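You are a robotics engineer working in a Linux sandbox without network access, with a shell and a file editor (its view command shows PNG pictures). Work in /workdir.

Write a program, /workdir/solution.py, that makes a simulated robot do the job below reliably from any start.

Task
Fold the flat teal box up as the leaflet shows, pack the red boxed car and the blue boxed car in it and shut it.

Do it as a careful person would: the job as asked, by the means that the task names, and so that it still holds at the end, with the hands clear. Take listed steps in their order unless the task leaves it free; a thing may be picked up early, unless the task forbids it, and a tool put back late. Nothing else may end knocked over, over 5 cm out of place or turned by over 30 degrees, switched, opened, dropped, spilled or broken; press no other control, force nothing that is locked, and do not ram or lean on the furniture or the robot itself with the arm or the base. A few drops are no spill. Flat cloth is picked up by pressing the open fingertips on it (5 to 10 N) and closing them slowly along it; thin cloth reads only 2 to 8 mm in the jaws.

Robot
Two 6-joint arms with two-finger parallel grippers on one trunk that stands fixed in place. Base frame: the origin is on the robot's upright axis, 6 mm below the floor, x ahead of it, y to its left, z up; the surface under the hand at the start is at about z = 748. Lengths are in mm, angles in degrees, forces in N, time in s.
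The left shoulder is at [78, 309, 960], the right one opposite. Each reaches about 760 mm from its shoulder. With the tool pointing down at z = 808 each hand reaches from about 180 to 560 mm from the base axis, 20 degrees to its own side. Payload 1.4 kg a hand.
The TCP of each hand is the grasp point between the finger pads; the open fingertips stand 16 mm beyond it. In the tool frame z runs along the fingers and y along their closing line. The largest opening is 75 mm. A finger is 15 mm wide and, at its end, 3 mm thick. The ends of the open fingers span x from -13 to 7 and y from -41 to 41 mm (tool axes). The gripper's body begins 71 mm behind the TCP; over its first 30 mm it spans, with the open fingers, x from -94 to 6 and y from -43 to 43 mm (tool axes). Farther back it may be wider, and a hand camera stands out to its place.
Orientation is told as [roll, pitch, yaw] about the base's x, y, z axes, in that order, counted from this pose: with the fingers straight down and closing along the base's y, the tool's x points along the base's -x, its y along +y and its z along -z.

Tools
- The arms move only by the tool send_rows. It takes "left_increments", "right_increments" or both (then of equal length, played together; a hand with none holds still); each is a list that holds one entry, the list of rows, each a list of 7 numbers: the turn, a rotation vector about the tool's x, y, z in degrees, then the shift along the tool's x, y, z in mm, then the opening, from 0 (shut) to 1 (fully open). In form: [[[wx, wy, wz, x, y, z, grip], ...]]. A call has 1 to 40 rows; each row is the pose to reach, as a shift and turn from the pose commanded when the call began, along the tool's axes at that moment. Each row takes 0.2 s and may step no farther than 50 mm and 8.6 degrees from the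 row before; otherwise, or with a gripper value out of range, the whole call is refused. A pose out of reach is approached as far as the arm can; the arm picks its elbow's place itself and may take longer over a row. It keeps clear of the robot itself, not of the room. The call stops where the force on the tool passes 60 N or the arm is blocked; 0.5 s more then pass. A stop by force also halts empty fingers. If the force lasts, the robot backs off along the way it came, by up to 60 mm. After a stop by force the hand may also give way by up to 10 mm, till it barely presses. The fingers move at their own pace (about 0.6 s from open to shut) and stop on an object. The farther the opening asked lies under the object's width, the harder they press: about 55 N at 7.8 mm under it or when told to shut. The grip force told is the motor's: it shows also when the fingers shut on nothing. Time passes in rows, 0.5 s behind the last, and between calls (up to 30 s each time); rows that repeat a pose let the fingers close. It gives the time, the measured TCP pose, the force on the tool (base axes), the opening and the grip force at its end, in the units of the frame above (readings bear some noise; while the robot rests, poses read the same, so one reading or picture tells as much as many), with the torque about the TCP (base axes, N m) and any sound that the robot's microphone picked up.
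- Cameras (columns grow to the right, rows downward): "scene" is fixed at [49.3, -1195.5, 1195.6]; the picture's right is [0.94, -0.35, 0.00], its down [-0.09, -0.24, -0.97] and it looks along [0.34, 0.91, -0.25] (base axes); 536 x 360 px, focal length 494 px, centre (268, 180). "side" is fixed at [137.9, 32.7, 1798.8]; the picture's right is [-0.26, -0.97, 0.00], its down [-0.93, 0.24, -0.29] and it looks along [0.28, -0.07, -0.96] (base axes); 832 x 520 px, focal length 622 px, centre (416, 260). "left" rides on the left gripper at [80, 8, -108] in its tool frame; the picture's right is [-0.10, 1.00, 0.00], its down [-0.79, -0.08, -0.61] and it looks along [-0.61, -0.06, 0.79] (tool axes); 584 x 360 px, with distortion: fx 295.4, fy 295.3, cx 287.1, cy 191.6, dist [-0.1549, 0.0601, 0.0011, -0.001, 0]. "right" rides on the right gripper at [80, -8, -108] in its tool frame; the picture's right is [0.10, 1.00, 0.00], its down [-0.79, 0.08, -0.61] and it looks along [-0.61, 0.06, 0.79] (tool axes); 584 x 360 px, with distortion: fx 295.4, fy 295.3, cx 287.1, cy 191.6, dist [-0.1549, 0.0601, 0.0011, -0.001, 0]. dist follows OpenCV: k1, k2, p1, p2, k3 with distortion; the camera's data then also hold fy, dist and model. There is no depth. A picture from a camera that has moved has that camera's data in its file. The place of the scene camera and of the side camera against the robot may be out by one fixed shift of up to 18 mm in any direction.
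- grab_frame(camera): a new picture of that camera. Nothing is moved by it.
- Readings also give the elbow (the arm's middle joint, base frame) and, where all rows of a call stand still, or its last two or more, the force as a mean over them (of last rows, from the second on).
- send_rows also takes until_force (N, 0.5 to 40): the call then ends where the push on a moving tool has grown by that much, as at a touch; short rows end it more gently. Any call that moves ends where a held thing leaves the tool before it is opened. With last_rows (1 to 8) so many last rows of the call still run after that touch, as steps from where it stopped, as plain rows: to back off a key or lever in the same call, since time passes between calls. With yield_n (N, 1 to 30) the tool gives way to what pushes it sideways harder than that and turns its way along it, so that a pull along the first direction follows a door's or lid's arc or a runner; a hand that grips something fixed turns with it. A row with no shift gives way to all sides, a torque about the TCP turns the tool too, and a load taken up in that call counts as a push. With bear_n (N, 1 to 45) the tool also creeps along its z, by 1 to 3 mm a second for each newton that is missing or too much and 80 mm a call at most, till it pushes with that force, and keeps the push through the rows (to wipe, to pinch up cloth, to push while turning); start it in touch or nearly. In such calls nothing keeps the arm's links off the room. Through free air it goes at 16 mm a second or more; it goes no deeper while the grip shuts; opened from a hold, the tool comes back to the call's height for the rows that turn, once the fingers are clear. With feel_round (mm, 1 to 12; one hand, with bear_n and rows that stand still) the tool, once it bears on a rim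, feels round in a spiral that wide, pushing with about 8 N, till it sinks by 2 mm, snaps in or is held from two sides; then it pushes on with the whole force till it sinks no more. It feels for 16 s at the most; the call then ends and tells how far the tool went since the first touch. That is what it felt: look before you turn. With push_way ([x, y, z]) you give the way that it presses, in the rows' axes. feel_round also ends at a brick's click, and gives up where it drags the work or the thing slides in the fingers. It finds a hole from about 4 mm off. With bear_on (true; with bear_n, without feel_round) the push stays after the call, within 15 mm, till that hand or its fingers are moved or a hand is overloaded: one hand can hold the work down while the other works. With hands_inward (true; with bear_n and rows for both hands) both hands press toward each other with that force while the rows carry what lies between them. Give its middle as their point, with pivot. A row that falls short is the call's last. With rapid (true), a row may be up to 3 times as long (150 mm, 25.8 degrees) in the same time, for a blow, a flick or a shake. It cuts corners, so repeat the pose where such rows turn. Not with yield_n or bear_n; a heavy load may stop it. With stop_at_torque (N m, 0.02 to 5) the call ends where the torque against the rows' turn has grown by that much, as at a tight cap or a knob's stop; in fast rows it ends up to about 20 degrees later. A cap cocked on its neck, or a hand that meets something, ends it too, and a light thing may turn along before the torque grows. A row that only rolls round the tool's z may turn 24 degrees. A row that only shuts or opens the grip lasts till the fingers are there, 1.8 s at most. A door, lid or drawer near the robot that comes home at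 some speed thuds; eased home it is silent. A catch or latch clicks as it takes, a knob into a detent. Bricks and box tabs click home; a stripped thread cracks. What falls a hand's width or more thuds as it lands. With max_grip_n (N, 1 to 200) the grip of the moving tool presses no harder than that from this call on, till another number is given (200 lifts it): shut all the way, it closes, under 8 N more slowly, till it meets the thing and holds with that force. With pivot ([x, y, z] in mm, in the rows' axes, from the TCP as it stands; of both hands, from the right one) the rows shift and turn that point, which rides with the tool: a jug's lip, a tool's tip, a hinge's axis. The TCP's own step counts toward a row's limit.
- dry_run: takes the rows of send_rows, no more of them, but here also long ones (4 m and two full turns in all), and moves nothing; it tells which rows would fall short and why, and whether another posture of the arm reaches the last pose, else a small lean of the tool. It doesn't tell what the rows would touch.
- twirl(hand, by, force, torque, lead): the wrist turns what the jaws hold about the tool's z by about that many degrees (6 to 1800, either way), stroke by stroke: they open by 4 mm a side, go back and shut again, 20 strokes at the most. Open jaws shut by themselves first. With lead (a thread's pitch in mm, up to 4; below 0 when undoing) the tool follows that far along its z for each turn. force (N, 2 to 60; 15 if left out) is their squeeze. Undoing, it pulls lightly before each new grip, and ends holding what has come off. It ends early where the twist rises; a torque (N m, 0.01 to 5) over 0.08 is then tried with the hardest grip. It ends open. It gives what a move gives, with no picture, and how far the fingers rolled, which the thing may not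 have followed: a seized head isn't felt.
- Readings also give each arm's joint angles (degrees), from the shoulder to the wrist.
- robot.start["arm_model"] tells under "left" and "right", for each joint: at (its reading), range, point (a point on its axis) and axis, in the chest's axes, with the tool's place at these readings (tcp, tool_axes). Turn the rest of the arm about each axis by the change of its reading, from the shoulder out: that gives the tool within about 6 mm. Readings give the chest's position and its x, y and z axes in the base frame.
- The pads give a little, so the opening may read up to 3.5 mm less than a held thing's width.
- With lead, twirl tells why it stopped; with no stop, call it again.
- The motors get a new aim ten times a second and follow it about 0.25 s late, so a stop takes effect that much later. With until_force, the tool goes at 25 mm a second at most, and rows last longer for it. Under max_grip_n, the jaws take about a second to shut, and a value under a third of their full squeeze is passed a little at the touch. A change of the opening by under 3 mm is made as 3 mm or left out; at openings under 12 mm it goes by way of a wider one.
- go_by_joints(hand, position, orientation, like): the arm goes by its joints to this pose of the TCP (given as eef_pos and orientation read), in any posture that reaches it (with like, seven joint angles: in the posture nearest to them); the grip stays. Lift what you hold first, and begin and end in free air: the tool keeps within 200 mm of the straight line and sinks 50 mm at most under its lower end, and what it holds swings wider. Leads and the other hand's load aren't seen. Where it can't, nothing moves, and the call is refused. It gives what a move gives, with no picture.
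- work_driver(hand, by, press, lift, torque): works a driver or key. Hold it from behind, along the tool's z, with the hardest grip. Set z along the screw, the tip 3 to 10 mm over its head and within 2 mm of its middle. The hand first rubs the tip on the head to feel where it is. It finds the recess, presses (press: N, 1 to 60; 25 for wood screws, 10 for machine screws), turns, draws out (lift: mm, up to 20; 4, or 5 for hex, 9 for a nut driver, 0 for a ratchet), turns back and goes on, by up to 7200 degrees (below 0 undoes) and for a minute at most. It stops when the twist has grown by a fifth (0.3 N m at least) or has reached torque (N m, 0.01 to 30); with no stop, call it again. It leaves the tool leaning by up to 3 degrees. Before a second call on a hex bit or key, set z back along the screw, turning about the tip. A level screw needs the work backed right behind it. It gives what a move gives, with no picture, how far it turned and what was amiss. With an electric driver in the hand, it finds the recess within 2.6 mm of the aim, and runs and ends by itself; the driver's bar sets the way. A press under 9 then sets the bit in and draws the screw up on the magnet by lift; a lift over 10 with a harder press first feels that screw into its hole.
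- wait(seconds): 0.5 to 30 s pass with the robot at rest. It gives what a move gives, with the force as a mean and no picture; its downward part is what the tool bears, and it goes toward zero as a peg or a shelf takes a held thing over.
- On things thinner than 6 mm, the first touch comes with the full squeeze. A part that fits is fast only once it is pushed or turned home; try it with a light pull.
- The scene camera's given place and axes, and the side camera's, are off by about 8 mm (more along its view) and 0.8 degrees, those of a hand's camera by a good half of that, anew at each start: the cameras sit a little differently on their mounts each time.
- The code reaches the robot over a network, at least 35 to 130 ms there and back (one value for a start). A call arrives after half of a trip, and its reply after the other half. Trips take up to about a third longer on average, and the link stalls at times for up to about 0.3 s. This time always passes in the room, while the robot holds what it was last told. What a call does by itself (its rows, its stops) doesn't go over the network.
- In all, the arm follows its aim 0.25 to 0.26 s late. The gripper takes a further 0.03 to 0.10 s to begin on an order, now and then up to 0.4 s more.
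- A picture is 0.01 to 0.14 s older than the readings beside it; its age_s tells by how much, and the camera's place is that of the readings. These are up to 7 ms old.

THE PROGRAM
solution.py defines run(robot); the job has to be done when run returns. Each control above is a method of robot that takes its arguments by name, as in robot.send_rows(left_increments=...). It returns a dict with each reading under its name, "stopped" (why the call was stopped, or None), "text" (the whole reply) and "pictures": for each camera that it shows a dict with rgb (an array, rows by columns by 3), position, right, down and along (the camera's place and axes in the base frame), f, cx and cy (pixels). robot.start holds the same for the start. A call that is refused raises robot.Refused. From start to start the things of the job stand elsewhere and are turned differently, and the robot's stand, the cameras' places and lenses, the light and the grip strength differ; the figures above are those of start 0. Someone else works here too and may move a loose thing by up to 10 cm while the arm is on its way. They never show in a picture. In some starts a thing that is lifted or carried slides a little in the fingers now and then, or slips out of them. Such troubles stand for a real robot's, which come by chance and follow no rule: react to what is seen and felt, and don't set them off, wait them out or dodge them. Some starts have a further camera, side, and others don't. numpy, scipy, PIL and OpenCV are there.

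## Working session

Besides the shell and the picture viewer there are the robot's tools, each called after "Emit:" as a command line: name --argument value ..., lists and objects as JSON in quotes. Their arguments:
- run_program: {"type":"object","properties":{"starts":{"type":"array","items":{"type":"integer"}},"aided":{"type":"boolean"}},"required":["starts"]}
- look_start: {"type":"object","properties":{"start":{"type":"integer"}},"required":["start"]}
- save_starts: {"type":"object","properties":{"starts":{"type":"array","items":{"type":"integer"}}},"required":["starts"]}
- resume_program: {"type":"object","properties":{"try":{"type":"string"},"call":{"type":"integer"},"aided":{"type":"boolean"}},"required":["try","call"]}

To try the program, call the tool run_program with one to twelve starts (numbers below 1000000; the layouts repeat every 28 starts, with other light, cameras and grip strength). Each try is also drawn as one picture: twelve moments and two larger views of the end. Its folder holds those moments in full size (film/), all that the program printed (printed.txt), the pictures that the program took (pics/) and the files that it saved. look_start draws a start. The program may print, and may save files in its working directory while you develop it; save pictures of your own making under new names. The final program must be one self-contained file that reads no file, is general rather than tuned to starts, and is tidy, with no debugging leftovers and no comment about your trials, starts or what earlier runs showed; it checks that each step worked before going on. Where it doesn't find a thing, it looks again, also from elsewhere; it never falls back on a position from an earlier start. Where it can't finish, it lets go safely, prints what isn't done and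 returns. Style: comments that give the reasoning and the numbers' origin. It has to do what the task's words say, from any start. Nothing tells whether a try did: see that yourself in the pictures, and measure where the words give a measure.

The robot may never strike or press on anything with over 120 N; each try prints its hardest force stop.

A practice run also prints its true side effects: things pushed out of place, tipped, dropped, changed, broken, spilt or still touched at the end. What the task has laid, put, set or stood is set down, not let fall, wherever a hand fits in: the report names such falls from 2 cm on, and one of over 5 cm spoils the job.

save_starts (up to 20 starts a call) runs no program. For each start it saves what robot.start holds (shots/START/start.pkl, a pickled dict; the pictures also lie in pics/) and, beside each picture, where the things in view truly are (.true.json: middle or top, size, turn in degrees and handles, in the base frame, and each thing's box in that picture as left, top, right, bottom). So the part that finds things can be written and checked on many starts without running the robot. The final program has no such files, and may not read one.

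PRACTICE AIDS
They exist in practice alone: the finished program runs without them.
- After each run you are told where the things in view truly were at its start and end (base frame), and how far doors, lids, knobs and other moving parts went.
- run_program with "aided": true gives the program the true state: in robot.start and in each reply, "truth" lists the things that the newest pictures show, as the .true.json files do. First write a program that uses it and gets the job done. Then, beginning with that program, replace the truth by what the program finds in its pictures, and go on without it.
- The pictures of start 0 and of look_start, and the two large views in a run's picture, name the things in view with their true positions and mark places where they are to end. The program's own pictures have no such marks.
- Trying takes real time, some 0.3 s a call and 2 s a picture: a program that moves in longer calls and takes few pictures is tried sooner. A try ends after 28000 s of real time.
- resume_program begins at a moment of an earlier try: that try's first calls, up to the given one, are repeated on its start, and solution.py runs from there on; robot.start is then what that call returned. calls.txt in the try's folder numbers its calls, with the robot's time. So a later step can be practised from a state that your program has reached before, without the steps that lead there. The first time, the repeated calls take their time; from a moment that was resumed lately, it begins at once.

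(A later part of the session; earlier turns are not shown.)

```bash
cd /workdir && cat st5.py st6.py geo.py dry.py vt.py
```

```text
from st4 import *
def crease(b,h,nm,c,n,L,cam,peak,want,N=8,Fd=26,dwell=0):
    H=b.H[h]; c=A(*c,0); R0_=tool(-Z,cam); ax=np.cross(n,Z); side=-np.sign(R0_[:,1]@n); a0=-2.7; d=33
    def P(al,w,z=3,F=0,g=None): return b.at(h,c-n*d+Z*z,rotv(ax,al)@R0_,(0,side*(w/2+1),16),(w if g is None else max(g,0))/75,(0,0,-F))
    S=lambda t:T(b,t,h,(0,side*H.w/2,16))
    for i in range(5):
        b.move(**{h:[P(a0,75,70)]},hold=2,kw=dict(max_grip_n=200)); b.learn(h,.7); relook(b,h,i==0); phi0=b.ang.get(nm,0)
        if type(b.r).__name__=='R': phi0=[0,22,55,90][i]
        if phi0>want: return
        d=min(L+7,68-L*cs(phi0)); hh=L*sn(phi0); amax=22 if phi0<12 else 31 if phi0<45 else 26
        def geo(al):
            dl=np.degrees(np.arcsin(min(.97,(hh+d*sn(al-a0))/L))); return d*cs(al)+L*cs(dl)+1.5*sn(dl),dl
        w0=geo(a0)[0]; wo=min(75,w0+12)
        b.move(**{h:[P(a0,wo,16)]},step=15); b.move(**{h:[P(a0,wo),P(a0,wo,3,Fd)]},step=6,kw=dict(max_grip_n=N))
        b.move(**{h:[P(a0,w,3,Fd) for w in np.linspace(wo,w0,4)[1:]]+[P(a0,w0,3,Fd,w0-10)]},hold=2)
        b.move(**{h:[P(a,geo(a)[0]-3,3,Fd,geo(a)[0]-12) for a in np.linspace(a0,amax,int((amax-a0)/3)+1)[1:]]},hold=1); S('top')
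        w1=H.w
        if geo(amax)[1]>55:
            we=d*sn(180-peak)/sn(180-peak+amax)
            b.move(**{h:[P(amax,w,3,Fd,w-4) for w in np.linspace(w1,28,int(abs(w1-28)/4)+2)[1:]]},hold=1)
            b.move(**{h:[P(amax,w,3,Fd,w-5) for w in np.linspace(28,we,int(abs(28-we)/4)+2)[1:]]},hold=2,kw=dict(max_grip_n=18)); S('over'); w1=H.w
            if dwell: b.r.wait(seconds=dwell); b.n+=1
        w2=min(75,max(58,w1+12))
        b.move(**{h:[P(amax,w,3,Fd*f) for w,f in zip(np.linspace(w1,w2,9)[1:],np.linspace(1,0,8))]+[P(amax-8,w2,25)]},step=15,kw=dict(max_grip_n=200)); S('open')
FWP=A(-65.5,25,20),lean(V,15,-V)
def pinchfront(b):
    h='left'; p,R=FWP
    b.move(left=b.at(h,p-R[:,2]*70,R,g=1),hold=2,kw=dict(max_grip_n=200)); b.learn(h,.7); relook(b,h)
    b.move(left=[b.at(h,p-R[:,2]*40,R,g=.45),b.at(h,p,R,g=.45)],step=12); b.jaws(h,0,45); b.move(left=b.at(h,p,R),hold=2); T(b,'pinched',h)
def dropfront(b):
    h='left'; p,R=FWP; b.jaws(h,.4); b.move(left=[b.at(h,p-R[:,2]*60,R,g=.4)])
def backear(b,h,sv,cam,peak=140,l=5):
    w='LS' if sv>0 else 'RS'; nm=w[0]+'BE'; ph=b.ang[w]
    m=lambda a:A(-sn(a),-sv*cs(a),0); R=lambda a:lean(-m(a),l,az(np.interp(a,[0,140],cam))); pt=(65.6+40,sv*(76.5+20))
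    def P(a,f=0,off=0):
        p,m=touch(nm,{w:ph,nm:a},pt,R(a)); return p-m*off,m*f
    a0=b.ang.get(nm,0); p0=P(a0,off=8)[0]
    b.move(**{h:b.at(h,p0+Z*60,R(a0),g=1)},hold=2); b.learn(h,.7); relook(b,h); b.jaws(h,0)
    b.move(**{h:b.at(h,p0,R(a0))},step=12)
    for a1 in (90,peak):
        b.move(**{h:[b.at(h,P(a)[0],R(a),F=P(a,.6+max(a,0)/200)[1]) for a in np.linspace(a0,a1,int(abs(a1-a0)/8)+2)[1:]]},hold=1); a0=a1
        T(b,f'ear {a1} {P(a1)[0]}',h)
    b.r.wait(seconds=25); b.n+=1; s=.58*(peak-14)+10
    b.move(**{h:[b.at(h,P(a)[0],R(a)) for a in np.linspace(peak,s-18,10)[1:]]},hold=1)
    b.move(**{h:b.at(h,P(s-18)[0]+Z*60,R(s-18))},step=15); T(b,'free'); need(b,**{nm:(55,100)})
def lidup(b,v0=0):
    h='right'; p,Rw=FWP; c=A(-70.5,0,0); Q=lambda a,F=0:b.at('left',c+rv([0,-a,0])@(p-c),rv([0,-a,0])@Rw,F=-F*Z)
    R=lambda l:lean(U,l,-V)
    def face(bw,ld,s):
        Rp,tp=frames({'BW':bw,'LID':ld})['LID']; return Rp@A(112.1+s,v0,-2.2)+tp,Rp[:,2]
    b.move(right=b.at(h,(262,v0,75),R(20),g=1),hold=2); b.learn(h,.7); relook(b,h); b.jaws(h,0)
    b.move(left=Q(14),rstep=3,hold=1); T(b,'tipped','left')
    b.move(right=[b.at(h,(255,v0,25),R(36)),b.at(h,(215,v0,15),R(42))],step=10,hold=1); T(b,'under',h)
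    b.move(left=Q(0,6),rstep=3,hold=1); T(b,'down',h)
    for bw,l,s in ((25,42,105),(45,42,95),(70,32,85),(92,20,75)):
        t,n=face(bw,8,s); b.move(right=b.at(h,t,R(l),F=n),step=10,hold=1); T(b,f'{bw} {t}',h); need(b,BW=(bw-25,99))
    b.save('up')
def lidface(bw,ld,s,v0=0):
    Rp,tp=frames({'BW':bw,'LID':ld})['LID']; return Rp@A(112.1+s,v0,-2.2)+tp,Rp[:,2]
def lidpose(b,bw,ld,s,l,f=1):
    t,n=lidface(bw,ld,s); return b.at('right',t,lean(U,l,-V),F=n*f)
def packcar(b,h,c,yaw,v):
    H=b.H[h]; best=None; c2=A(-1,v,0)
    for k in (0,180):
        for k2 in (0,180):
            R1,R2=tool(-Z,az(yaw+k)),tool(-Z,az(k2)); S=[H.solve(*b.at(h,(*p[:2],60),R)[:2],A(0,30,90,50,90,0)) for p,R in((c,R1),(c2,R2))]; m=min(s[2] if s[1]<1 else -99 for s in S)-abs(S[0][0][5]-S[1][0][5])/10-200*(abs((yaw+k-k2+180)%360-180)>90)-abs(S[0][0][5]-H.q[5])/3
            if best is None or m>best[0]: best=(m,R1,R2)
    _,R1,R2=best; P=lambda p,z,R,g:b.at(h,(*p[:2],z),R,g=g)
    b.move(**{h:P(c,80,R1,1)},hold=2,kw=dict(max_grip_n=200)); b.learn(h,.7); b.move(**{h:P(c,8,R1,1)},step=15); b.move(**{h:P(c,8,R1,0)},hold=6,kw=dict(max_grip_n=9)); w=H.w
    b.move(**{h:[P(c,70,R1,0),*([P(c,175,R1,0),P(c2,175,R2,0)] if v<0 else []),P(c2,70,R2,0)]},step=15,hold=1); b.learn(h,.7); b.move(**{h:P(c2,9,R2,0)},step=8,hold=1); T(b,'set',h); b.jaws(h,(w+10)/75); b.move(**{h:P(c2,80,R2,(w+10)/75)},step=15)
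def resync(b,h):
    H=b.H[h]; H.bias=np.zeros(6); H.W=np.zeros(6)
    if type(b.r).__name__=='R': H.qc=H.q; return
    p,R=H.raw; q=H.q.copy(); t0=b.last['t']
    b.last=b.r.go_by_joints(hand=h,position=[float(x) for x in p],orientation=[float(x) for x in torpy(R)],like=list(b.last[h+'_joint angles'])); b.n+=1
    for G in b.H.values(): G.read(b.last)
    H.cmd=(p,R); H.qc=q; H.aim=H.pose(q); print('resync',h,b.last['t']-t0,H.qc-H.q,b.last['stopped'])
def shut(b):
    h='right'; Rs=lean(az(135),24,-V); bw=b.ang['BW']
    b.move(left=b.at('left',(-100,10,80),Rs,g=1),right=[b.at(h,(280,-30,170),lean(U,15,-V),g=1)],hold=2); b.learn('left',.7); b.learn(h,.7); relook(b,'left'); relook(b,h); b.jaws('left',0); b.jaws(h,0)
    b.move(left=[b.at('left',(-85,10,25),Rs),b.at('left',(-73,10,25),Rs)],step=10)
    b.move(right=[lidpose(b,bw-6,0,150,30,0),lidpose(b,bw-5,0,115,40,0)],step=15)
    for a,ld,s,l in ((65,0,112,34),(91,10,105,20),(91,30,98,20),(91,50,92,20),(91,65,90,20),(91,75,88,20),(91,83,88,20),(91,92,88,20)):
        b.move(right=lidpose(b,a,ld,s,l,1.3),step=8,hold=1); T(b,f'{a} {ld} {lidface(a,ld,s)[0]}',h)
    b.move(right=lidpose(b,91,92,88,20,8),hold=1); T(b,'pressed',h); b.save('shut')
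    b.move(right=[lidpose(b,91,92,88,20,0),lidpose(b,91,40,88,20,0)],step=8); T(b,'off'); b.move(left=b.at('left',(-100,10,80),Rs))
    b.r.wait(seconds=10); b.ang={}; sync(b); print(b.ang)
from st5 import *
def backear2(b,sv,peak=168,l=22):
    h='right'; w='LS' if sv>0 else 'RS'; nm=w[0]+'BE'; ph=b.ang[w]
    R=lambda a:lean(az(np.interp(a,[0,160],[-5,-25] if sv>0 else [-25,15])),l,az(np.interp(a,[0,160],(200,185) if sv>0 else (175,200)))); pt=(65.6+38,sv*(76.5+20))
    def P(a,f=0,off=0):
        p,m=touch(nm,{w:ph,nm:a},pt,R(a)); return p-m*off,m*f
    a0=b.ang.get(nm,0); p0=P(a0,off=8)[0]
    b.move(**{h:b.at(h,p0+Z*50,R(a0),g=1)},hold=2); b.learn(h,.7); relook(b,h); b.jaws(h,0)
    b.move(**{h:b.at(h,p0,R(a0))},step=12)
    for a1 in (90,peak):
        b.move(**{h:[b.at(h,P(a)[0],R(a),F=P(a,.6+max(a,0)/170)[1]) for a in np.linspace(a0,a1,int(abs(a1-a0)/8)+2)[1:]]},hold=1); a0=a1
        T(b,f'ear {a1} {P(a1)[0]}',h)
    b.r.wait(seconds=8); b.n+=1; s=.58*(peak-14)+5
    b.move(**{h:[b.at(h,P(a)[0],R(a)) for a in np.linspace(peak,s-22,10)[1:]]},hold=1)
    b.move(**{h:b.at(h,P(s-22)[0]+Z*60,R(s-22))},step=15); T(b,'free'); need(b,**{nm:(82,110)})
def crease2(b,h,nm,c,n,L,cam,peak,want,N=8,Fd=26,dwell=0):
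    H=b.H[h]; c=A(*c,0); R0_=tool(-Z,cam); ax=np.cross(n,Z); side=-np.sign(R0_[:,1]@n); a0=-3.7; d=33
    def P(al,w,z=3,F=0,g=None): return b.at(h,c-n*d+Z*z,rotv(ax,al)@R0_,(0,side*(w/2+1),16),(w if g is None else max(g,0))/75,(0,0,-F))
    S=lambda t:T(b,t,h,(0,side*H.w/2,16))
    for i in range(5):
        b.move(**{h:[P(a0,75,70)]},hold=2,kw=dict(max_grip_n=200)); b.learn(h,.7); relook(b,h,i==0); phi0=b.ang.get(nm,0)
        if type(b.r).__name__=='R': phi0=[0,22,55,90][i]
        if phi0>want: return
        d=min(L+7,68-L*cs(phi0)); hh=L*sn(phi0); amax=22 if phi0<12 else 31 if phi0<45 else 26
        def geo(al):
            dl=np.degrees(np.arcsin(min(.97,(hh+d*sn(al+2.7))/L))); return d*cs(al)+L*cs(dl)+1.5*sn(dl),dl
        w0=geo(a0)[0]; wo=min(75,w0+12)
        b.move(**{h:[P(a0,wo,16)]},step=15,hold=1); b.learn(h,.7); b.move(**{h:[P(a0,wo),P(a0,wo,3,Fd)]},step=6,kw=dict(max_grip_n=N))
        b.move(**{h:[P(a0,w,3,Fd) for w in np.linspace(wo,w0,4)[1:]]+[P(a0,w0,3,Fd,w0-10)]},hold=2)
        b.move(**{h:[P(a,geo(a)[0]-3,3,Fd,geo(a)[0]-12) for a in np.linspace(a0,amax,int((amax-a0)/3)+1)[1:]]},hold=1); S('top')
        w1=H.w
        if geo(amax)[1]>55:
            we=d*sn(180-peak)/sn(180-peak+amax) if peak>150 else d*cs(amax)+L*cs(peak-amax)+1.5
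            if we<28: b.move(**{h:[P(amax,w,3,Fd,w-4) for w in np.linspace(w1,28,int(abs(w1-28)/4)+2)[1:]]},hold=1); w1=28
            if we<w1: b.move(**{h:[P(amax,w,3,Fd,w-5) for w in np.linspace(w1,we,int(abs(w1-we)/4)+2)[1:]]},hold=2,kw=dict(max_grip_n=18)); S('over'); w1=H.w
            if dwell: b.r.wait(seconds=dwell); b.n+=1
        w2=min(75,max(58,w1+12))
        b.move(**{h:[P(amax,w,3,Fd*f) for w,f in zip(np.linspace(w1,w2,9)[1:],np.linspace(1,0,8))]+[P(amax-8,w2,25)]},step=15,kw=dict(max_grip_n=200)); S('open')
def shut2(b):
    h="right"; Rs=lean(az(130),22,-V); bw=b.ang['BW']; f0=b.ang['FL']; w=56
    side=1 if lean(U,20,-V)[0,1]<0 else -1; pt=(0,side*(w/2+1),16); rear=(0,-side*w/2,16)
    def LP(bw,ld,s,l,f=0,Fx=0):
        t,n=lidface(bw,ld,s); return b.at(h,t,lean(U,l,-V),pt,w/75,n*f*110/s-U*Fx)
    def flap(ld,ph,r=19):
        Rp,tp=frames({'BW':90,'LID':ld,'FL':ph})['FL']; return Rp@A(240.5+r,0,-2.2)+tp
    def FP(ld,ph,F): return b.at('left',flap(ld,ph),Rs,F=F*A(sn(ld),0,-cs(ld)))
    b.move(left=b.at('left',(-100,0,80),Rs,g=1),right=[b.at(h,(280,-30,170),lean(U,15,-V),g=1)],hold=2); b.learn('left',.7); b.learn(h,.7); relook(b,'left'); relook(b,h); b.jaws('left',0)
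    b.move(left=[b.at('left',(-85,0,25),Rs),b.at('left',(-73,0,25),Rs)],step=10)
    b.move(right=[LP(bw-6,0,150,30),LP(bw-5,0,115,40)],step=15)
    for a,ld,s,l in ((65,0,112,34),(91,8,100,25),(91,20,70,28),(91,38,52,30),(91,55,50,32),(90,68,50,32)):
        b.move(right=LP(a,ld,s,l,1.1),step=8,hold=1); T(b,f'{a} {ld} {lidface(a,ld,s)[0]}',h,pt)
    b.move(left=[b.at('left',(-100,0,40),Rs),b.at('left',(-100,0,105),Rs),FP(68,f0-25,0)],step=15,hold=1); b.learn('left',.7); b.save('half')
    S=lambda t:(T(b,t,'left'),print('   rear',b.rel(h,rear)))
    F=5
    for ld,ph,k in((68,f0,0),(68,f0+15,1),(68,108,1),(68,108,1),(73,106,1),(79,103,1)):
        b.move(left=FP(ld,ph,F*k),right=LP(90,ld,50,32,1.1-.6*k,F*k*.9),step=4,hold=2); S(f'{ld} {ph:.0f} {F:.1f} {flap(ld,ph)}')
        if ph>100: F=np.clip(F+.2*((b.rel(h,rear)[0]-70.7)-(b.rel('left')[0]-flap(ld,ph)[0])),2,10)
    b.move(left=b.at('left',flap(79,103)-8*U,Rs),right=LP(90,81,50,32,1.6),step=4,hold=1); S('eased'); b.move(left=b.at('left',(-100,0,70),Rs))
    for f in (2,4,6): b.move(right=LP(90,91,48,28,f),step=4,hold=1); T(b,'pressed',h,pt)
    b.save('shut')
    b.move(right=[LP(90,91,46,28),LP(90,40,46,28),b.at(h,(120,0,150),lean(U,20,-V),g=1)],step=8); T(b,'off')
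    for i in range(2): b.r.wait(seconds=20); b.ang={}; sync(b); print(b.ang)
def crease3(b,h,nm,c,n,L,cam,peak,want,N=13,Fd=28,dwell=0):
    H=b.H[h]; c=A(*c,0); R0_=tool(-Z,cam); ax=np.cross(n,Z); side=-np.sign(R0_[:,1]@n); a0=-3.7; d=33
    def P(al,w,z=3,F=0,g=None): return b.at(h,c-n*d+Z*z,rotv(ax,al)@R0_,(0,side*(w/2+1),16),(w if g is None else max(g,0))/75,(0,0,-F))
    S=lambda t:T(b,t,h,(0,side*H.w/2,16))
    for i in range(4):
        b.move(**{h:[P(a0,75,70)]},hold=2,kw=dict(max_grip_n=200)); b.learn(h,.7); relook(b,h,i==0); phi0=b.ang.get(nm,0)
        if type(b.r).__name__=='R': phi0=[0,45,90][i]
        if phi0>want: return
        d=min(L+7,69-L*cs(phi0)); hh=L*sn(phi0); amax=np.interp(phi0,[25,45],[29 if nm=="RW" else 38,26])
        def geo(al):
            dl=np.degrees(np.arcsin(min(.97,(hh+d*sn(al+2.7))/L))); return d*cs(al)+L*cs(dl)+1.5*sn(dl),dl
        w0=geo(a0)[0]; wo=min(75,w0+12)
        b.move(**{h:[P(a0,wo,16)]},step=15,hold=1); b.learn(h,.7); b.move(**{h:[P(a0,wo),P(a0,wo,3,4),P(a0,w0-2,3,4),P(a0,w0-2,3,5),P(a0+1,w0,3,Fd,w0-2),P(a0+1,w0,3,Fd,w0-12)]},step=6,kw=dict(max_grip_n=N)); S('shut')
        b.move(**{h:[P(a,geo(a)[0]-2,3,Fd,geo(a)[0]-12) for a in np.linspace(a0+1,amax,int((amax-a0)/3)+1)[1:]]},hold=1); S('top')
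        w1=H.w
        if geo(amax)[1]>65:
            we=d*sn(180-peak)/sn(180-peak+amax) if peak>150 else d*cs(amax)+L*cs(peak-amax)+1.5
            if we<28: b.move(**{h:[P(amax,w,3,Fd,w-4) for w in np.linspace(w1,28,int(abs(w1-28)/4)+2)[1:]]},hold=1); w1=28
            if we<w1: b.move(**{h:[P(amax,w,3,Fd,w-5) for w in np.linspace(w1,we,int(abs(w1-we)/4)+2)[1:]]},hold=2,kw=dict(max_grip_n=18)); S('over'); w1=H.w
            if dwell: b.r.wait(seconds=dwell); b.n+=1
        w2=min(75,max(58,w1+18))
        b.move(**{h:[P(amax,w,3,Fd*f) for w,f in zip(np.linspace(w1,w2,9)[1:],np.linspace(1,0,8))]+[P(amax-12,w2,25)]},step=15,kw=dict(max_grip_n=200)); S('open')
    raise RuntimeError(nm)
def shut3(b):
    h="right"; Rs=lean(az(130),22,-V); bw=b.ang['BW']; f0=b.ang['FL']; w=72
    side=1 if lean(U,20,-V)[0,1]<0 else -1; pt=lambda:(0,side*(b.R.w/2+1),16); rear=lambda:(0,-side*b.R.w/2,16)
    def LP(bw,ld,s,l,f=0,F=0):
        t,n=lidface(bw,ld,s); return b.at(h,t,lean(U,l,-V),(0,side*(w/2+1),16),w/75,n*f*110/s+F)
    def flap(ld,ph,r=19):
        Rp,tp=frames({'BW':90,'LID':ld,'FL':ph})['FL']; return Rp@A(240.5+r,0,-2.2)+tp
    def FP(ld,ph,F,Fz=0): return b.at('left',flap(ld,ph),Rs,F=F*A(sn(ld),0,-cs(ld))-Z*Fz)
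    b.move(left=b.at('left',(-100,0,80),Rs,g=1),right=[b.at(h,(280,-30,170),lean(U,15,-V),g=1)],hold=2); b.learn('left',.7); b.learn(h,.7); relook(b,'left'); relook(b,h); b.jaws('left',0)
    b.move(left=[b.at('left',(-85,0,25),Rs),b.at('left',(-73,0,25),Rs)],step=10)
    b.move(right=[LP(bw-6,0,150,30),LP(bw-5,0,115,40)],step=15)
    for a,ld,s,l,F in ((65,0,112,34,0),(91,8,105,25,0),(91,10,52,28,3)):
        b.move(right=LP(a,ld,s,l,1.1,-Z*F),step=8,hold=1); T(b,f'{a} {ld} {lidface(a,ld,s)[0]}',h,pt())
    for F in (4.5,6,7.5,9):
        s=np.linalg.norm((b.rel(h,pt())-A(69,0,44.4))[::2]); print('s',s)
        if s<57: break
        b.move(right=LP(91,10,52,28,1.1,-Z*F),hold=1)
    b.move(right=[LP(91,ld,s,33,1.1) for ld in range(20,69,6)],step=8,hold=1); t,n=lidface(90,68,s); T(b,f'arc {t}',h,pt())
    f=settle(b,h,t,lean(U,33,-V),n*2.2,pt=pt(),g=w/75,tol=1.5,cap=6)-n*2.2; T(b,f'arc {f}',h,pt()); du=b.rel('left')[0]+73; print('du',du,b.rel(h,rear()))
    for k in b.box: o,B=b.box[k]; b.box[k]=(o+B[:,0]*du,B)
    w=(71.5-t[0])/cs(33)-1; b.move(right=LP(90,68,s,33,1.1,f),left=[b.at('left',(-100,0,40),Rs),b.at('left',(-100,0,105),Rs),FP(68,f0-25,0)],step=15,hold=1); b.learn('left',.7); b.save('half')
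    S=lambda t:(T(b,t,'left'),print('   rear',b.rel(h,rear()),b.rel(h,pt())))
    F=4
    for ld,ph,k in((68,f0,0),(68,f0+15,.8),(68,108,1),(68,108,1),(73,106,1),(79,103,1)):
        b.move(left=FP(ld,ph,F*k,(ld-68)/8),right=LP(90,ld,s,33,1.1-.5*k,f-U*F*k*.6),step=4,hold=2); S(f'{ld} {ph:.0f} {F:.1f} {flap(ld,ph)}')
        if ph>100: F=np.clip(F+.2*((b.rel(h,rear())[0]-70.7)-(b.rel('left')[0]-flap(ld,ph)[0])),2,10)
    b.move(left=b.at('left',flap(79,103)-8*U,Rs),right=LP(90,81,s,33,1.8,f),step=4,hold=1); S('eased'); b.move(left=b.at('left',(-100,0,70),Rs))
    w=70
    for k in (2,4,6): b.move(right=LP(90,91,s,25,k),step=4,hold=1); T(b,'pressed',h,pt())
    b.save('shut')
    b.move(right=[LP(90,91,s,25),LP(90,40,s,25),b.at(h,(120,0,150),lean(U,20,-V),g=1)],step=8); T(b,'off')
    for i in range(2): b.r.wait(seconds=20); b.ang={}; sync(b); print(b.ang)
from core import *
from scipy.spatial import cKDTree
ST=pickle.load(open('/workdir/shots/6/start.pkl','rb')); KK={h:Kin(ST,h) for h in('left','right')}
def tool(z,x):
    z=np.array(z,float); z/=np.linalg.norm(z); x=np.array(x,float); x-=z*(x@z); x/=np.linalg.norm(x); return np.array([x,np.cross(z,x),z]).T
def grid(*r,s=6): return np.stack(np.meshgrid(*[np.linspace(a,b,max(2,int((b-a)/s)+1)) for a,b in r]),-1).reshape(-1,3)
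def cloud(h,w):
    sg=1 if h=='left' else -1; F=[]
    for z in np.arange(16,-62,-4.):
        x0=np.interp(-z,[-16,0,20,35,52],[-5,-20,-40,-55,-94]); t=np.interp(-z,[-16,0,20,40,55],[2.2,5,11,19,27])
        for x in np.linspace(x0,6,max(2,int((6-x0)/6))):
            for s in(-1,1): F+=[(x,s*(w/2+.5),z),(x,s*min(w/2+.5+t,max(45,w/2+8)),z)]
    body=grid((-94,6),(-45,45),(-85,-62),s=10)
    cyl=[(-44.5+29*np.cos(a),29*np.sin(a),z) for a in np.linspace(0,6.28,16) for z in range(-200,-84,10)]
    cam=np.r_[grid((73,103),(8*sg-12,8*sg+12),(-135,-105),s=10),np.linspace((-15,0,-150),(80,8*sg,-130),12)]
    return np.array(F),np.r_[body,cyl,cam]
SPH=np.array([v for v in grid((-1,1),(-1,1),(-1,1),s=1) if v.any()]); SPH/=np.linalg.norm(SPH,axis=1)[:,None]
def arm(h,q,w):
    p,R,P,A=KK[h].fk(q,True); f,b=cloud(h,w)
    return f@R.T+p,np.concatenate([b@R.T+p]+[c+SPH*r for c,r in[(P[4],36),(P[4]+A[4]*32*np.sign(A[4]@(P[4]-P[3])),33),(P[3],40)]+[(P[3]+(P[2]-P[3])*t,32) for t in(.2,.4,.6,.8,1)]])
def slab(P):
    d=np.c_[P[:,0]-168,np.abs(P[:,1])-440,np.abs(P[:,2]-876)-17]; return (np.linalg.norm(np.maximum(d,0),axis=1)+np.minimum(d.max(1),0)).min()
def ik(h,p,R,q0=None):
    best=None
    for q in ([q0] if q0 is not None else [])+[np.array([np.degrees(np.arctan2(p[1]-KK[h].pt[0][1],p[0]-60)),30,90,40,90,r]) for r in(-70,70)]:
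        q,e,m=KK[h].ik(p,R,q); q[5]=(q[5]+180)%360-180; m=np.minimum(q-KK[h].rng[:,0],KK[h].rng[:,1]-q).min()
        if e>1: m=-99
        if best is None or m>best[1]: best=(q,m)
        if m>0: break
    return best
def chk(h,c,yaw,tip,R,w=0,zt=738,q0=None):
    B=rv([0,0,yaw]); Rw=B@R; p=np.array([*c,zt])+B@np.array(tip,float)-Rw@TIP
    q,m=ik(h,p,Rw,q0)
    return q,m,slab(np.concatenate(arm(h,q,w)))
def room(P,z):
    """clearance to the zones where other things stand in some layout"""
    def d(*a): a=np.array(a); return (np.linalg.norm(np.maximum(a,0),axis=0)+np.minimum(a.max(0),0)).min()
    x,y,h=P[:,0],P[:,1],P[:,2]-z
    return min(d(315-x,328-y,h-173),d(445+.6*h-x,300-abs(y),h-265),d(265-y,h-28),d(y+225,h-28),d(608+.55*h-x,h-265))
# offline run of solution.py on a perfect arm: reach, shelf, table and hand-hand clearance
import sys,os; sys.path.insert(0,'/workdir'); os.makedirs('/tmp/dry',exist_ok=True); os.chdir('/tmp/dry')
import core,geo,numpy as np,builtins,traceback
from core import *
from scipy.spatial import cKDTree
rep={}; ext={}
def play(s,P,**kw):
    ln=tuple(f.lineno for f in traceback.extract_stack() if f.filename.endswith(('solution.py','steps.py','st2.py','st3.py','st5.py','st6.py')))
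    N=len(next(iter(P.values())))
    for k in range(N):
        for h,path in P.items():
            H=s.H[h]; p,R,g,W=path[k]; q,e,m=H.solve(p,R,H.qc); q0=q; q=q+np.degrees(H.K.jac(q).T@W/1000/KJ); m=np.minimum(q-H.K.rng[:,0],H.K.rng[:,1]-q).min()
            H.qc=H.q=q0; H.qf=q; H.aim=(p,R); H.grip=g; H.W=W; H.w=75*g
            if k%2 and k<N-1: continue
            C={n:geo.arm(n,G.q+G.dq(G.q),G.w) for n,G in s.H.items()}; me=np.concatenate(C[h]); ot=np.concatenate(C['left' if h=='right' else 'right'])
            z=s.box[h][0][2]; d=min(geo.slab(me+[0,0,dz]) for dz in(731-z,750-z)); hh=cKDTree(ot).query(me)[0].min(); tb=C[h][1][:,2].min()-z
            if any(G.W.any() for G in s.H.values()):
                C2=[np.concatenate(geo.arm(n,getattr(G,'qf',G.qc),G.w)) for n,G in s.H.items()]; hh=min(hh,cKDTree(C2[0]).query(C2[1])[0].min()+5)
            rm=geo.room(me,z)
            bad=min((m if e<1 else -99)-5,d-12,hh-25,tb-12,rm-8)
            if bad<0 and bad<rep.get(ln,(0,))[0]: rep[ln]=(bad,f'{ln} {h} k{k}/{N} tip{s.rel(h).round()} q{q.round()} e{e:.0f} m{m:.0f} shelf{d:.0f} hands{hh:.0f} table{tb:.0f} room{rm:.0f}\n')
Rig.play=play; Rig.look=lambda s,h,wide=False:s.box[h]; Rig.grab=lambda s,c:setattr(s,'tr',s.last); Rig.save=lambda s,n:0; Rig.learn=lambda s,h,k=1:0
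import steps; steps.sync=lambda b:0
class R:
    dry=True
    start={'truth':[{'name':'flat teal box','centre':[0,0,0],'yaw':0,'tilt':0}],'text':''}
    def wait(s,**k): return s.start
builtins.print=lambda *a,**k:0
import solution
try: solution.run(R())
finally: sys.stdout.write(''.join(v[1] for v in rep.values())+f'dry done\n')
"""offline helpers for the vision code"""
import sys; sys.path.insert(0,'/workdir')
from box import *
from devh import *
from m2 import sheet
import time
class FakeRobot:
    def __init__(s,start): s.start=start
def link(run): return Link(FakeRobot(load(f'/workdir/runs/{run}/start.pkl')[0]))
LONG={'LS':'left wall','RS':'right wall','LFE':'left front ear','RFE':'right front ear','LBE':'left back ear','RBE':'right back ear','FW':'front wall','WT':'wall top','IW':'inner wall','BW':'back wall','LID':'lid','LW':'left wing','RW':'right wing','FL':'flap'}
def draw(v,f,k=2,text=''):
    im=cv2.resize(v.rgb[:,:,::-1].astype(np.uint8),None,fx=k,fy=k,interpolation=cv2.INTER_CUBIC)
    if f is not None:
        i,P,px,n,off,found=v.match(Shape(f.angles),f.axes,f.origin,2.5)
        for p,o,g in zip(px,off,found): cv2.circle(im,tuple((((p+.5)*k-.5)*16).astype(int).tolist()),20,(255,255,255) if g and abs(o)<1.3 else (0,0,255),-1,cv2.LINE_AA,4)
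    cs,_=cv2.findContours(cv2.resize(v.free.astype(np.uint8),None,fx=k,fy=k),1,1); cv2.drawContours(im,cs,-1,(255,0,255),1)
    cv2.putText(im,text,(5,int(345*k)),0,.55*k,(0,255,255),2)
    return im
```

```bash
cd /workdir && ls runs | tr '\n' ' '; ls runs/035_start6 runs/052_start6; for r in 035 037 052; do echo == $r; cat runs/${r}_start6/printed.txt | cut -c1-170 | head -90; done
```

```text
003_start0 004_start0 005_start6 006_start6 007_start20 007_start6 008_start6 009_start6 010_start6 011_start6 012_start6 013_start6 014_start6 015_start27 016_start6 017_start6 018_start6 019_start6 020_start6 021_start6 022_start6 023_start6 024_start6 025_start6 026_start6 027_start6 028_start6 029_start6 030_start6 031_start6 032_start6 033_start6 034_start6 035_start6 036_start6 037_start6 038_start6 039_start6 040_start6 041_start6 042_start6 043_start6 044_start6 045_start6 046_start6 047_start6 048_start6 049_start6 050_start6 051_start6 052_start6 053_start11 053_start12 053_start13 053_start14 053_start27 053_start3 runs/035_start6:
calls.txt
film
film.png
log.pkl
pics
printed.txt
solution.py
state_ears.pkl
state_f1.pkl
state_f1b.pkl
state_f2.pkl
state_f3.pkl
state_p1.pkl

runs/052_start6:
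calls.txt
film
film.png
log.pkl
looks.pkl
pics
printed.txt
solution.py
state_half.pkl
state_shut.pkl
== 035
look left 164 165 d [ 0.2 -0.   0.3] [-0.2 -0.  -0.3]
look right 84 86 d [ 0.7  5.9 -0.4] [-0.1 -0.  -0.6]
peak [ 1.2 44.9 21.7] 0.0 [359.0, -1.0, 737.0, 0.0, 0] LBE-33 LFE-33 LS148 RS71
peak [ 1.5 42.3 16.1] 0.0 [359.0, -1.0, 737.0, 0.0, 0] LBE-65 LFE-65 LS158 RS71
free [359.0, -1.0, 737.0, 0.0, 0] LBE-35 LFE-35 LS87 RS71
look right 208 228 d [-1.3  0.9  1.8] [-0.8  0.3  0.1]
look left 119 123 d [ 0.1 -0.3 -0.7] [-0.3  0.   0.1]
ear 90 [-72.7 -50.1  35.4] [-65.4 -50.3  37.6] 0.0 [359.0, -1.0, 737.0, 0.0, 0] LBE-35 LFE-35 LS87 RFE94 RS84
ear 145 [-41.2 -57.8  32.8] [-38.5 -67.6  31.7] 0.0 [359.0, -1.0, 737.0, 0.0, 0] LBE-35 LFE-35 LS87 RFE151 RS68
ear [ 0.8  0.5 -0.4] [-39.5 -58.1  32.3] 0.0 [359.0, -1.0, 737.0, 0.0, 0] LBE-35 LFE-35 LS87 RFE141 RS68
free [359.0, -1.0, 737.0, 0.0, 0] LBE-35 LFE-35 LS87 RFE78 RS66
look right 104 145 d [-3.1  2.8 -2. ] [-1.9 -1.7 -2.8]
pinched [ 38.1 -83.5  14.7] 2.2 [362.0, 3.0, 737.0, -2.0, 1] LBE-35 LFE-35 LS87 RFE78 RS68
carried [ 37.9 -76.8  14.2] 2.0 [380.0, 37.0, 737.0, -53.0, 0] LBE-35 LFE-35 LS87 RFE78 RS67
saved p1 call 187
look left 96 125 d [ 2.5  6.1 -0.3] [4.5 3.1 0.6]
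ear 15 [-110.9   72.7   16.7] [ 0.1 -0.   1. ] [-113.9   70.8   13.9] 0.0 [380.0, 36.0, 737.0, -53.0, 0] LFE15 LS86 RFE78 RS82
ear 50 [-99.   46.7  18.1] [0.  0.4 1. ] [-98.9  44.3  16.4] 0.0 [380.0, 36.0, 737.0, -53.0, 0] LBE-35 LFE47 LS87 RFE78 RS82
ear 90 [-82.4  32.7  24.5] [0.8 0.1 1.3] [-81.4  35.1  22.4] 0.0 [380.0, 36.0, 738.0, -53.0, 1] LBE-35 LFE76 LS85 RFE78 RS83
ear 140 [-43.9  33.7  25.9] [ 0.8 -0.  -0.4] [-41.3  41.8  27.3] 0.0 [380.0, 36.0, 737.0, -53.0, 0] LBE-35 LFE145 LS93 RFE78 RS82
ear [ 0.2  0.6 -1.1] [-44.   33.   26.8] 0.0 [380.0, 36.0, 737.0, -53.0, 0] LBE-35 LFE129 LS93 RFE78 RS82
free [380.0, 36.0, 737.0, -53.0, 0] LBE-35 LFE74 LS87 RFE78 RS82
saved ears call 201
look left 178 216 d [ 5.8  1.1 -1.2] [-2.4 -1.4 -0. ]
tipped [ 43.9 -73.7  33.8] 2.0 [382.0, 35.0, 763.0, -53.0, 15] BW3 LFE74 LID12 LS87 RFE78 RS81
under [-140.5   25.1   16.9] 0.0 [382.0, 35.0, 763.0, -53.0, 15] BW3 LFE74 LID12 LS87 RFE78 RS81
down [ 38.1 -72.4  16.6] 2.0 [382.0, 36.0, 749.0, -55.0, 8] BW3 FW13 IW6 LFE74 LS87 RFE78 RS89 RW2 WT7
upright [388.0, 36.0, 737.0, -55.0, 0] FW62 IW5 LBE-35 LFE83 LS81 RFE89 RS92 WT6
saved f1 call 213
(90, 8, 6) [-60.   30.4  86.1] 0.0 [388.0, 36.0, 737.0, -55.0, 0] FW89 IW5 LBE-35 LFE89 LS81 RFE90 RS92 WT6
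(90, 25, 15) [-47.7  29.3  82.3] 0.0 [388.0, 35.0, 737.0, -55.0, 0] FW90 IW13 LBE-35 LFE91 LS81 RFE90 RS92 WT16
(90, 45, 20) [-33.8  29.1  71. ] 0.0 [389.0, 35.0, 737.0, -55.0, 0] FW91 IW13 LBE-35 LFE95 LS81 RFE90 RS92 WT42
(90, 72, 18) [-27.2  29.   57.3] 0.0 [389.0, 35.0, 737.0, -55.0, 0] FW91 IW15 LBE-35 LFE99 LS83 RFE90 RS92 WT63
opened [-25.5  30.2  48.2] 56.2 [389.0, 35.0, 737.0, -55.0, 0] FW80 IW20 LBE-35 LFE88 LS87 RFE90 RS92 WT82
saved f1b call 220
(90, 82, 25) [-29.7  29.5  41.3] 40.0 [389.0, 36.0, 737.0, -55.0, 0] FW82 IW25 LBE-35 LFE89 LS89 RFE90 RS92 WT86
(90, 82, 42) [-32.   29.   36.4] 36.7 [389.0, 36.0, 737.0, -55.0, 0] FW83 IW33 LBE-35 LFE89 LS90 RFE89 RS92 WT86
(90, 82, 61) [-38.8  28.9  30. ] 29.0 [389.0, 36.0, 737.0, -54.0, 0] FW85 IW59 LBE-35 LFE89 LS90 RFE90 RS92 WT78
(90, 80, 78) [-46.5  29.   22.4] 22.3 [389.0, 36.0, 737.0, -54.0, 0] FW88 IW83 LBE-35 LFE89 LS90 RFE90 RS92 WT75
(90, 72, 98) [-51.9  29.5  20.1] 15.7 [389.0, 36.0, 737.0, -54.0, 0] FW89 IW93 LBE-35 LFE90 LS90 RFE90 RS92 WT75
shut [-53.1  30.   19.5] 12.2 [389.0, 36.0, 737.0, -54.0, 0] FW89 IW100 LBE-35 LFE90 LS90 RFE90 RS92 WT72
saved f2 call 226
push 12 [-53.   30.1  19.1] 11.9 [389.0, 36.0, 737.0, -54.0, 0] FW89 IW101 LBE-35 LFE90 LS90 RFE90 RS92 WT72
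push 20 [-53.4  30.2  18.8] 11.5 [389.0, 36.0, 737.0, -54.0, 0] FW89 IW102 LBE-35 LFE90 LS90 RFE90 RS92 WT72
push 28 [-54.   31.6  18.4] 11.5 [389.0, 36.0, 737.0, -54.0, 0] FW89 IW102 LBE-35 LFE90 LS90 RFE90 RS92 WT72
rel [-50.4  28.2  20.4] 22.3 [388.0, 36.0, 737.0, -54.0, 0] FW89 IW98 LBE-35 LFE90 LS90 RFE90 RS92 WT68
saved f3 call 231
== 037
let go [ 41.  -76.1  71. ] 22.1 [388.0, 37.0, 737.0, -54.0, 1] FW90 IW108 LBE-35 LS90 RS91 WT72
    8.6
on [-58.5 -54.9  52.6] 0.0 [388.0, 37.0, 737.0, -54.0, 1] FW90 IW108 LBE-35 LS90 RS91 WT72
    8.6
8 [-57.3 -55.3  50.5] 0.0 [388.0, 38.0, 737.0, -54.0, 1] FW90 IW108 LBE-35 LS90 RS91 WT72
    8.6
16 [-55.8 -55.9  49.5] 0.0 [388.0, 38.0, 737.0, -54.0, 1] FW90 IW108 LBE-35 LS90 RS91 WT72
    8.6
24 [-54.1 -60.4  44.1] 0.0 [388.0, 38.0, 737.0, -54.0, 1] FW90 IW108 LBE-35 LS90 RS91 WT72
    8.6
pinch 20 [-54.7 -60.4  43.9] 0.0 [388.0, 38.0, 737.0, -54.0, 1] FW90 IW108 LBE-35 LS90 RS91 WT72
    8.6
pinch 12 [-54.7 -60.4  43.9] 0.0 [388.0, 38.0, 737.0, -54.0, 1] FW90 IW108 LBE-35 LS90 RS91 WT72
    8.6
pinch 8 [-54.7 -60.4  43.9] 0.0 [388.0, 38.0, 737.0, -54.0, 1] FW90 IW108 LBE-35 LS90 RS91 WT72
    8.6
pinch 5 [-54.7 -60.4  43.9] 0.0 [388.0, 38.0, 737.0, -54.0, 1] FW90 IW108 LBE-35 LS90 RS91 WT72
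    8.6
open [-53.7 -60.   43.2] 0.0 [388.0, 38.0, 737.0, -54.0, 0] FW90 IW88 LBE-35 LS90 RS89 WT91
    22.7
off [-58.7 -56.5  76.8] 0.0 [388.0, 38.0, 737.0, -54.0, 0] FW89 IW88 LBE-35 LS90 RS89 WT91
    22.5
saved f3 call 244
== 052
65 0 [138.    0.  140.3] [137.3  -3.6 135.9] 71.6 [307.0, 81.0, 737.0, -67.0, 0] BW61 FL62 FW89 IW90 LFE90 LID3 LS90 LW99 RFE90 RS89 RW88 WT89
91 8 [ 55.7   0.  148.7] [ 55.6  -3.9 146.5] 71.6 [306.0, 83.0, 738.0, -66.0, 1] BW90 LID7
91 10 [62.2  0.  96.1] [60.2 -4.8 94.1] 71.6 [307.0, 84.0, 737.0, -66.0, 0] LBE102 RBE102
s 50.48556599681631
arc [23.8  0.  66.7] [30.3 -6.5 78.5] 71.6 [306.0, 84.0, 737.0, -67.0, 0] LID47
arc [-1.7  2.  -3. ] [30.1 -5.7 78.2] 71.6 [306.0, 84.0, 737.0, -67.0, 0] 
du -4.518510974963704 [90.  -6.5 37.2]
saved half call 378
68 62 4.0 [-66.9   0.   83.3] [-70.   -1.6  84.7] 0.0 [305.0, 91.0, 737.0, -66.0, 0] FL83 LID61
   rear [68.8 -3.  36.7] [21.9 -2.9 69.2]
68 76 4.0 [-63.9   0.   79.2] [-60.7   0.2  78.4] 0.0 [305.0, 92.0, 737.0, -66.0, 0] FL104 LID64
   rear [66.7 -2.4 35.3] [20.  -2.7 68. ]
68 108 4.0 [-54.9   0.   73.8] [-54.8   0.5  74.7] 0.0 [306.0, 92.0, 737.0, -66.0, 0] FL115 LID68
   rear [67.7 -2.3 34.6] [21.  -2.5 66.8]
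68 108 3.4 [-54.9   0.   73.8] [-54.9   0.5  74.6] 0.0 [306.0, 92.0, 737.0, -66.0, 0] 
   rear [67.9 -2.2 34.4] [21.  -2.5 66.8]
73 106 2.9 [-57.6   0.   63. ] [-56.2   1.3  61.6] 0.0 [307.0, 91.0, 737.0, -67.0, 0] BW86 FL109 LBE93 LID77 RBE93
   rear [68.9 -1.7 31.1] [21.8 -1.8 63.1]
79 103 2.2 [-59.9   0.   49.8] [-58.3   2.2  47.4] 0.0 [308.0, 89.0, 737.0, -67.0, 0] FL103 LBE90 LID83 RBE90
   rear [66.5  0.  27. ] [19.3 -0.4 58.9]
eased [-64.4   0.8  46.6] 0.0 [308.0, 90.0, 737.0, -67.0, 0] FL93 LID85
   rear [67.1  0.5 23.4] [19.4  0.2 55. ]
pressed [17.1  1.1 47.7] 70.6 [307.0, 91.0, 737.0, -67.0, 0] FL86 LID93
pressed [16.3  0.3 45. ] 70.7 [307.0, 91.0, 737.0, -67.0, 0] BW87 FL84 LID96
pressed [18.   1.6 44.3] 70.7 [307.0, 91.0, 737.0, -67.0, 0] 
saved shut call 389
off [307.0, 91.0, 737.0, -67.0, 0] 
{'WT': 89.2, 'FW': 89.3, 'IW': 89.8, 'FL': 83.8, 'LFE': 89.5, 'RFE': 89.5, 'LID': 95.7, 'LW': 98.2, 'LS': 89.7, 'RS': 89.7, 'RW': 88.3, 'BW': 87.3}
{'WT': 89.2, 'FW': 89.3, 'IW': 89.8, 'FL': 83.8, 'LFE': 89.5, 'RFE': 89.5, 'LID': 95.7, 'LW': 98.2, 'LS': 89.7, 'RS': 89.7, 'RW': 88.3, 'BW': 87.3}
```

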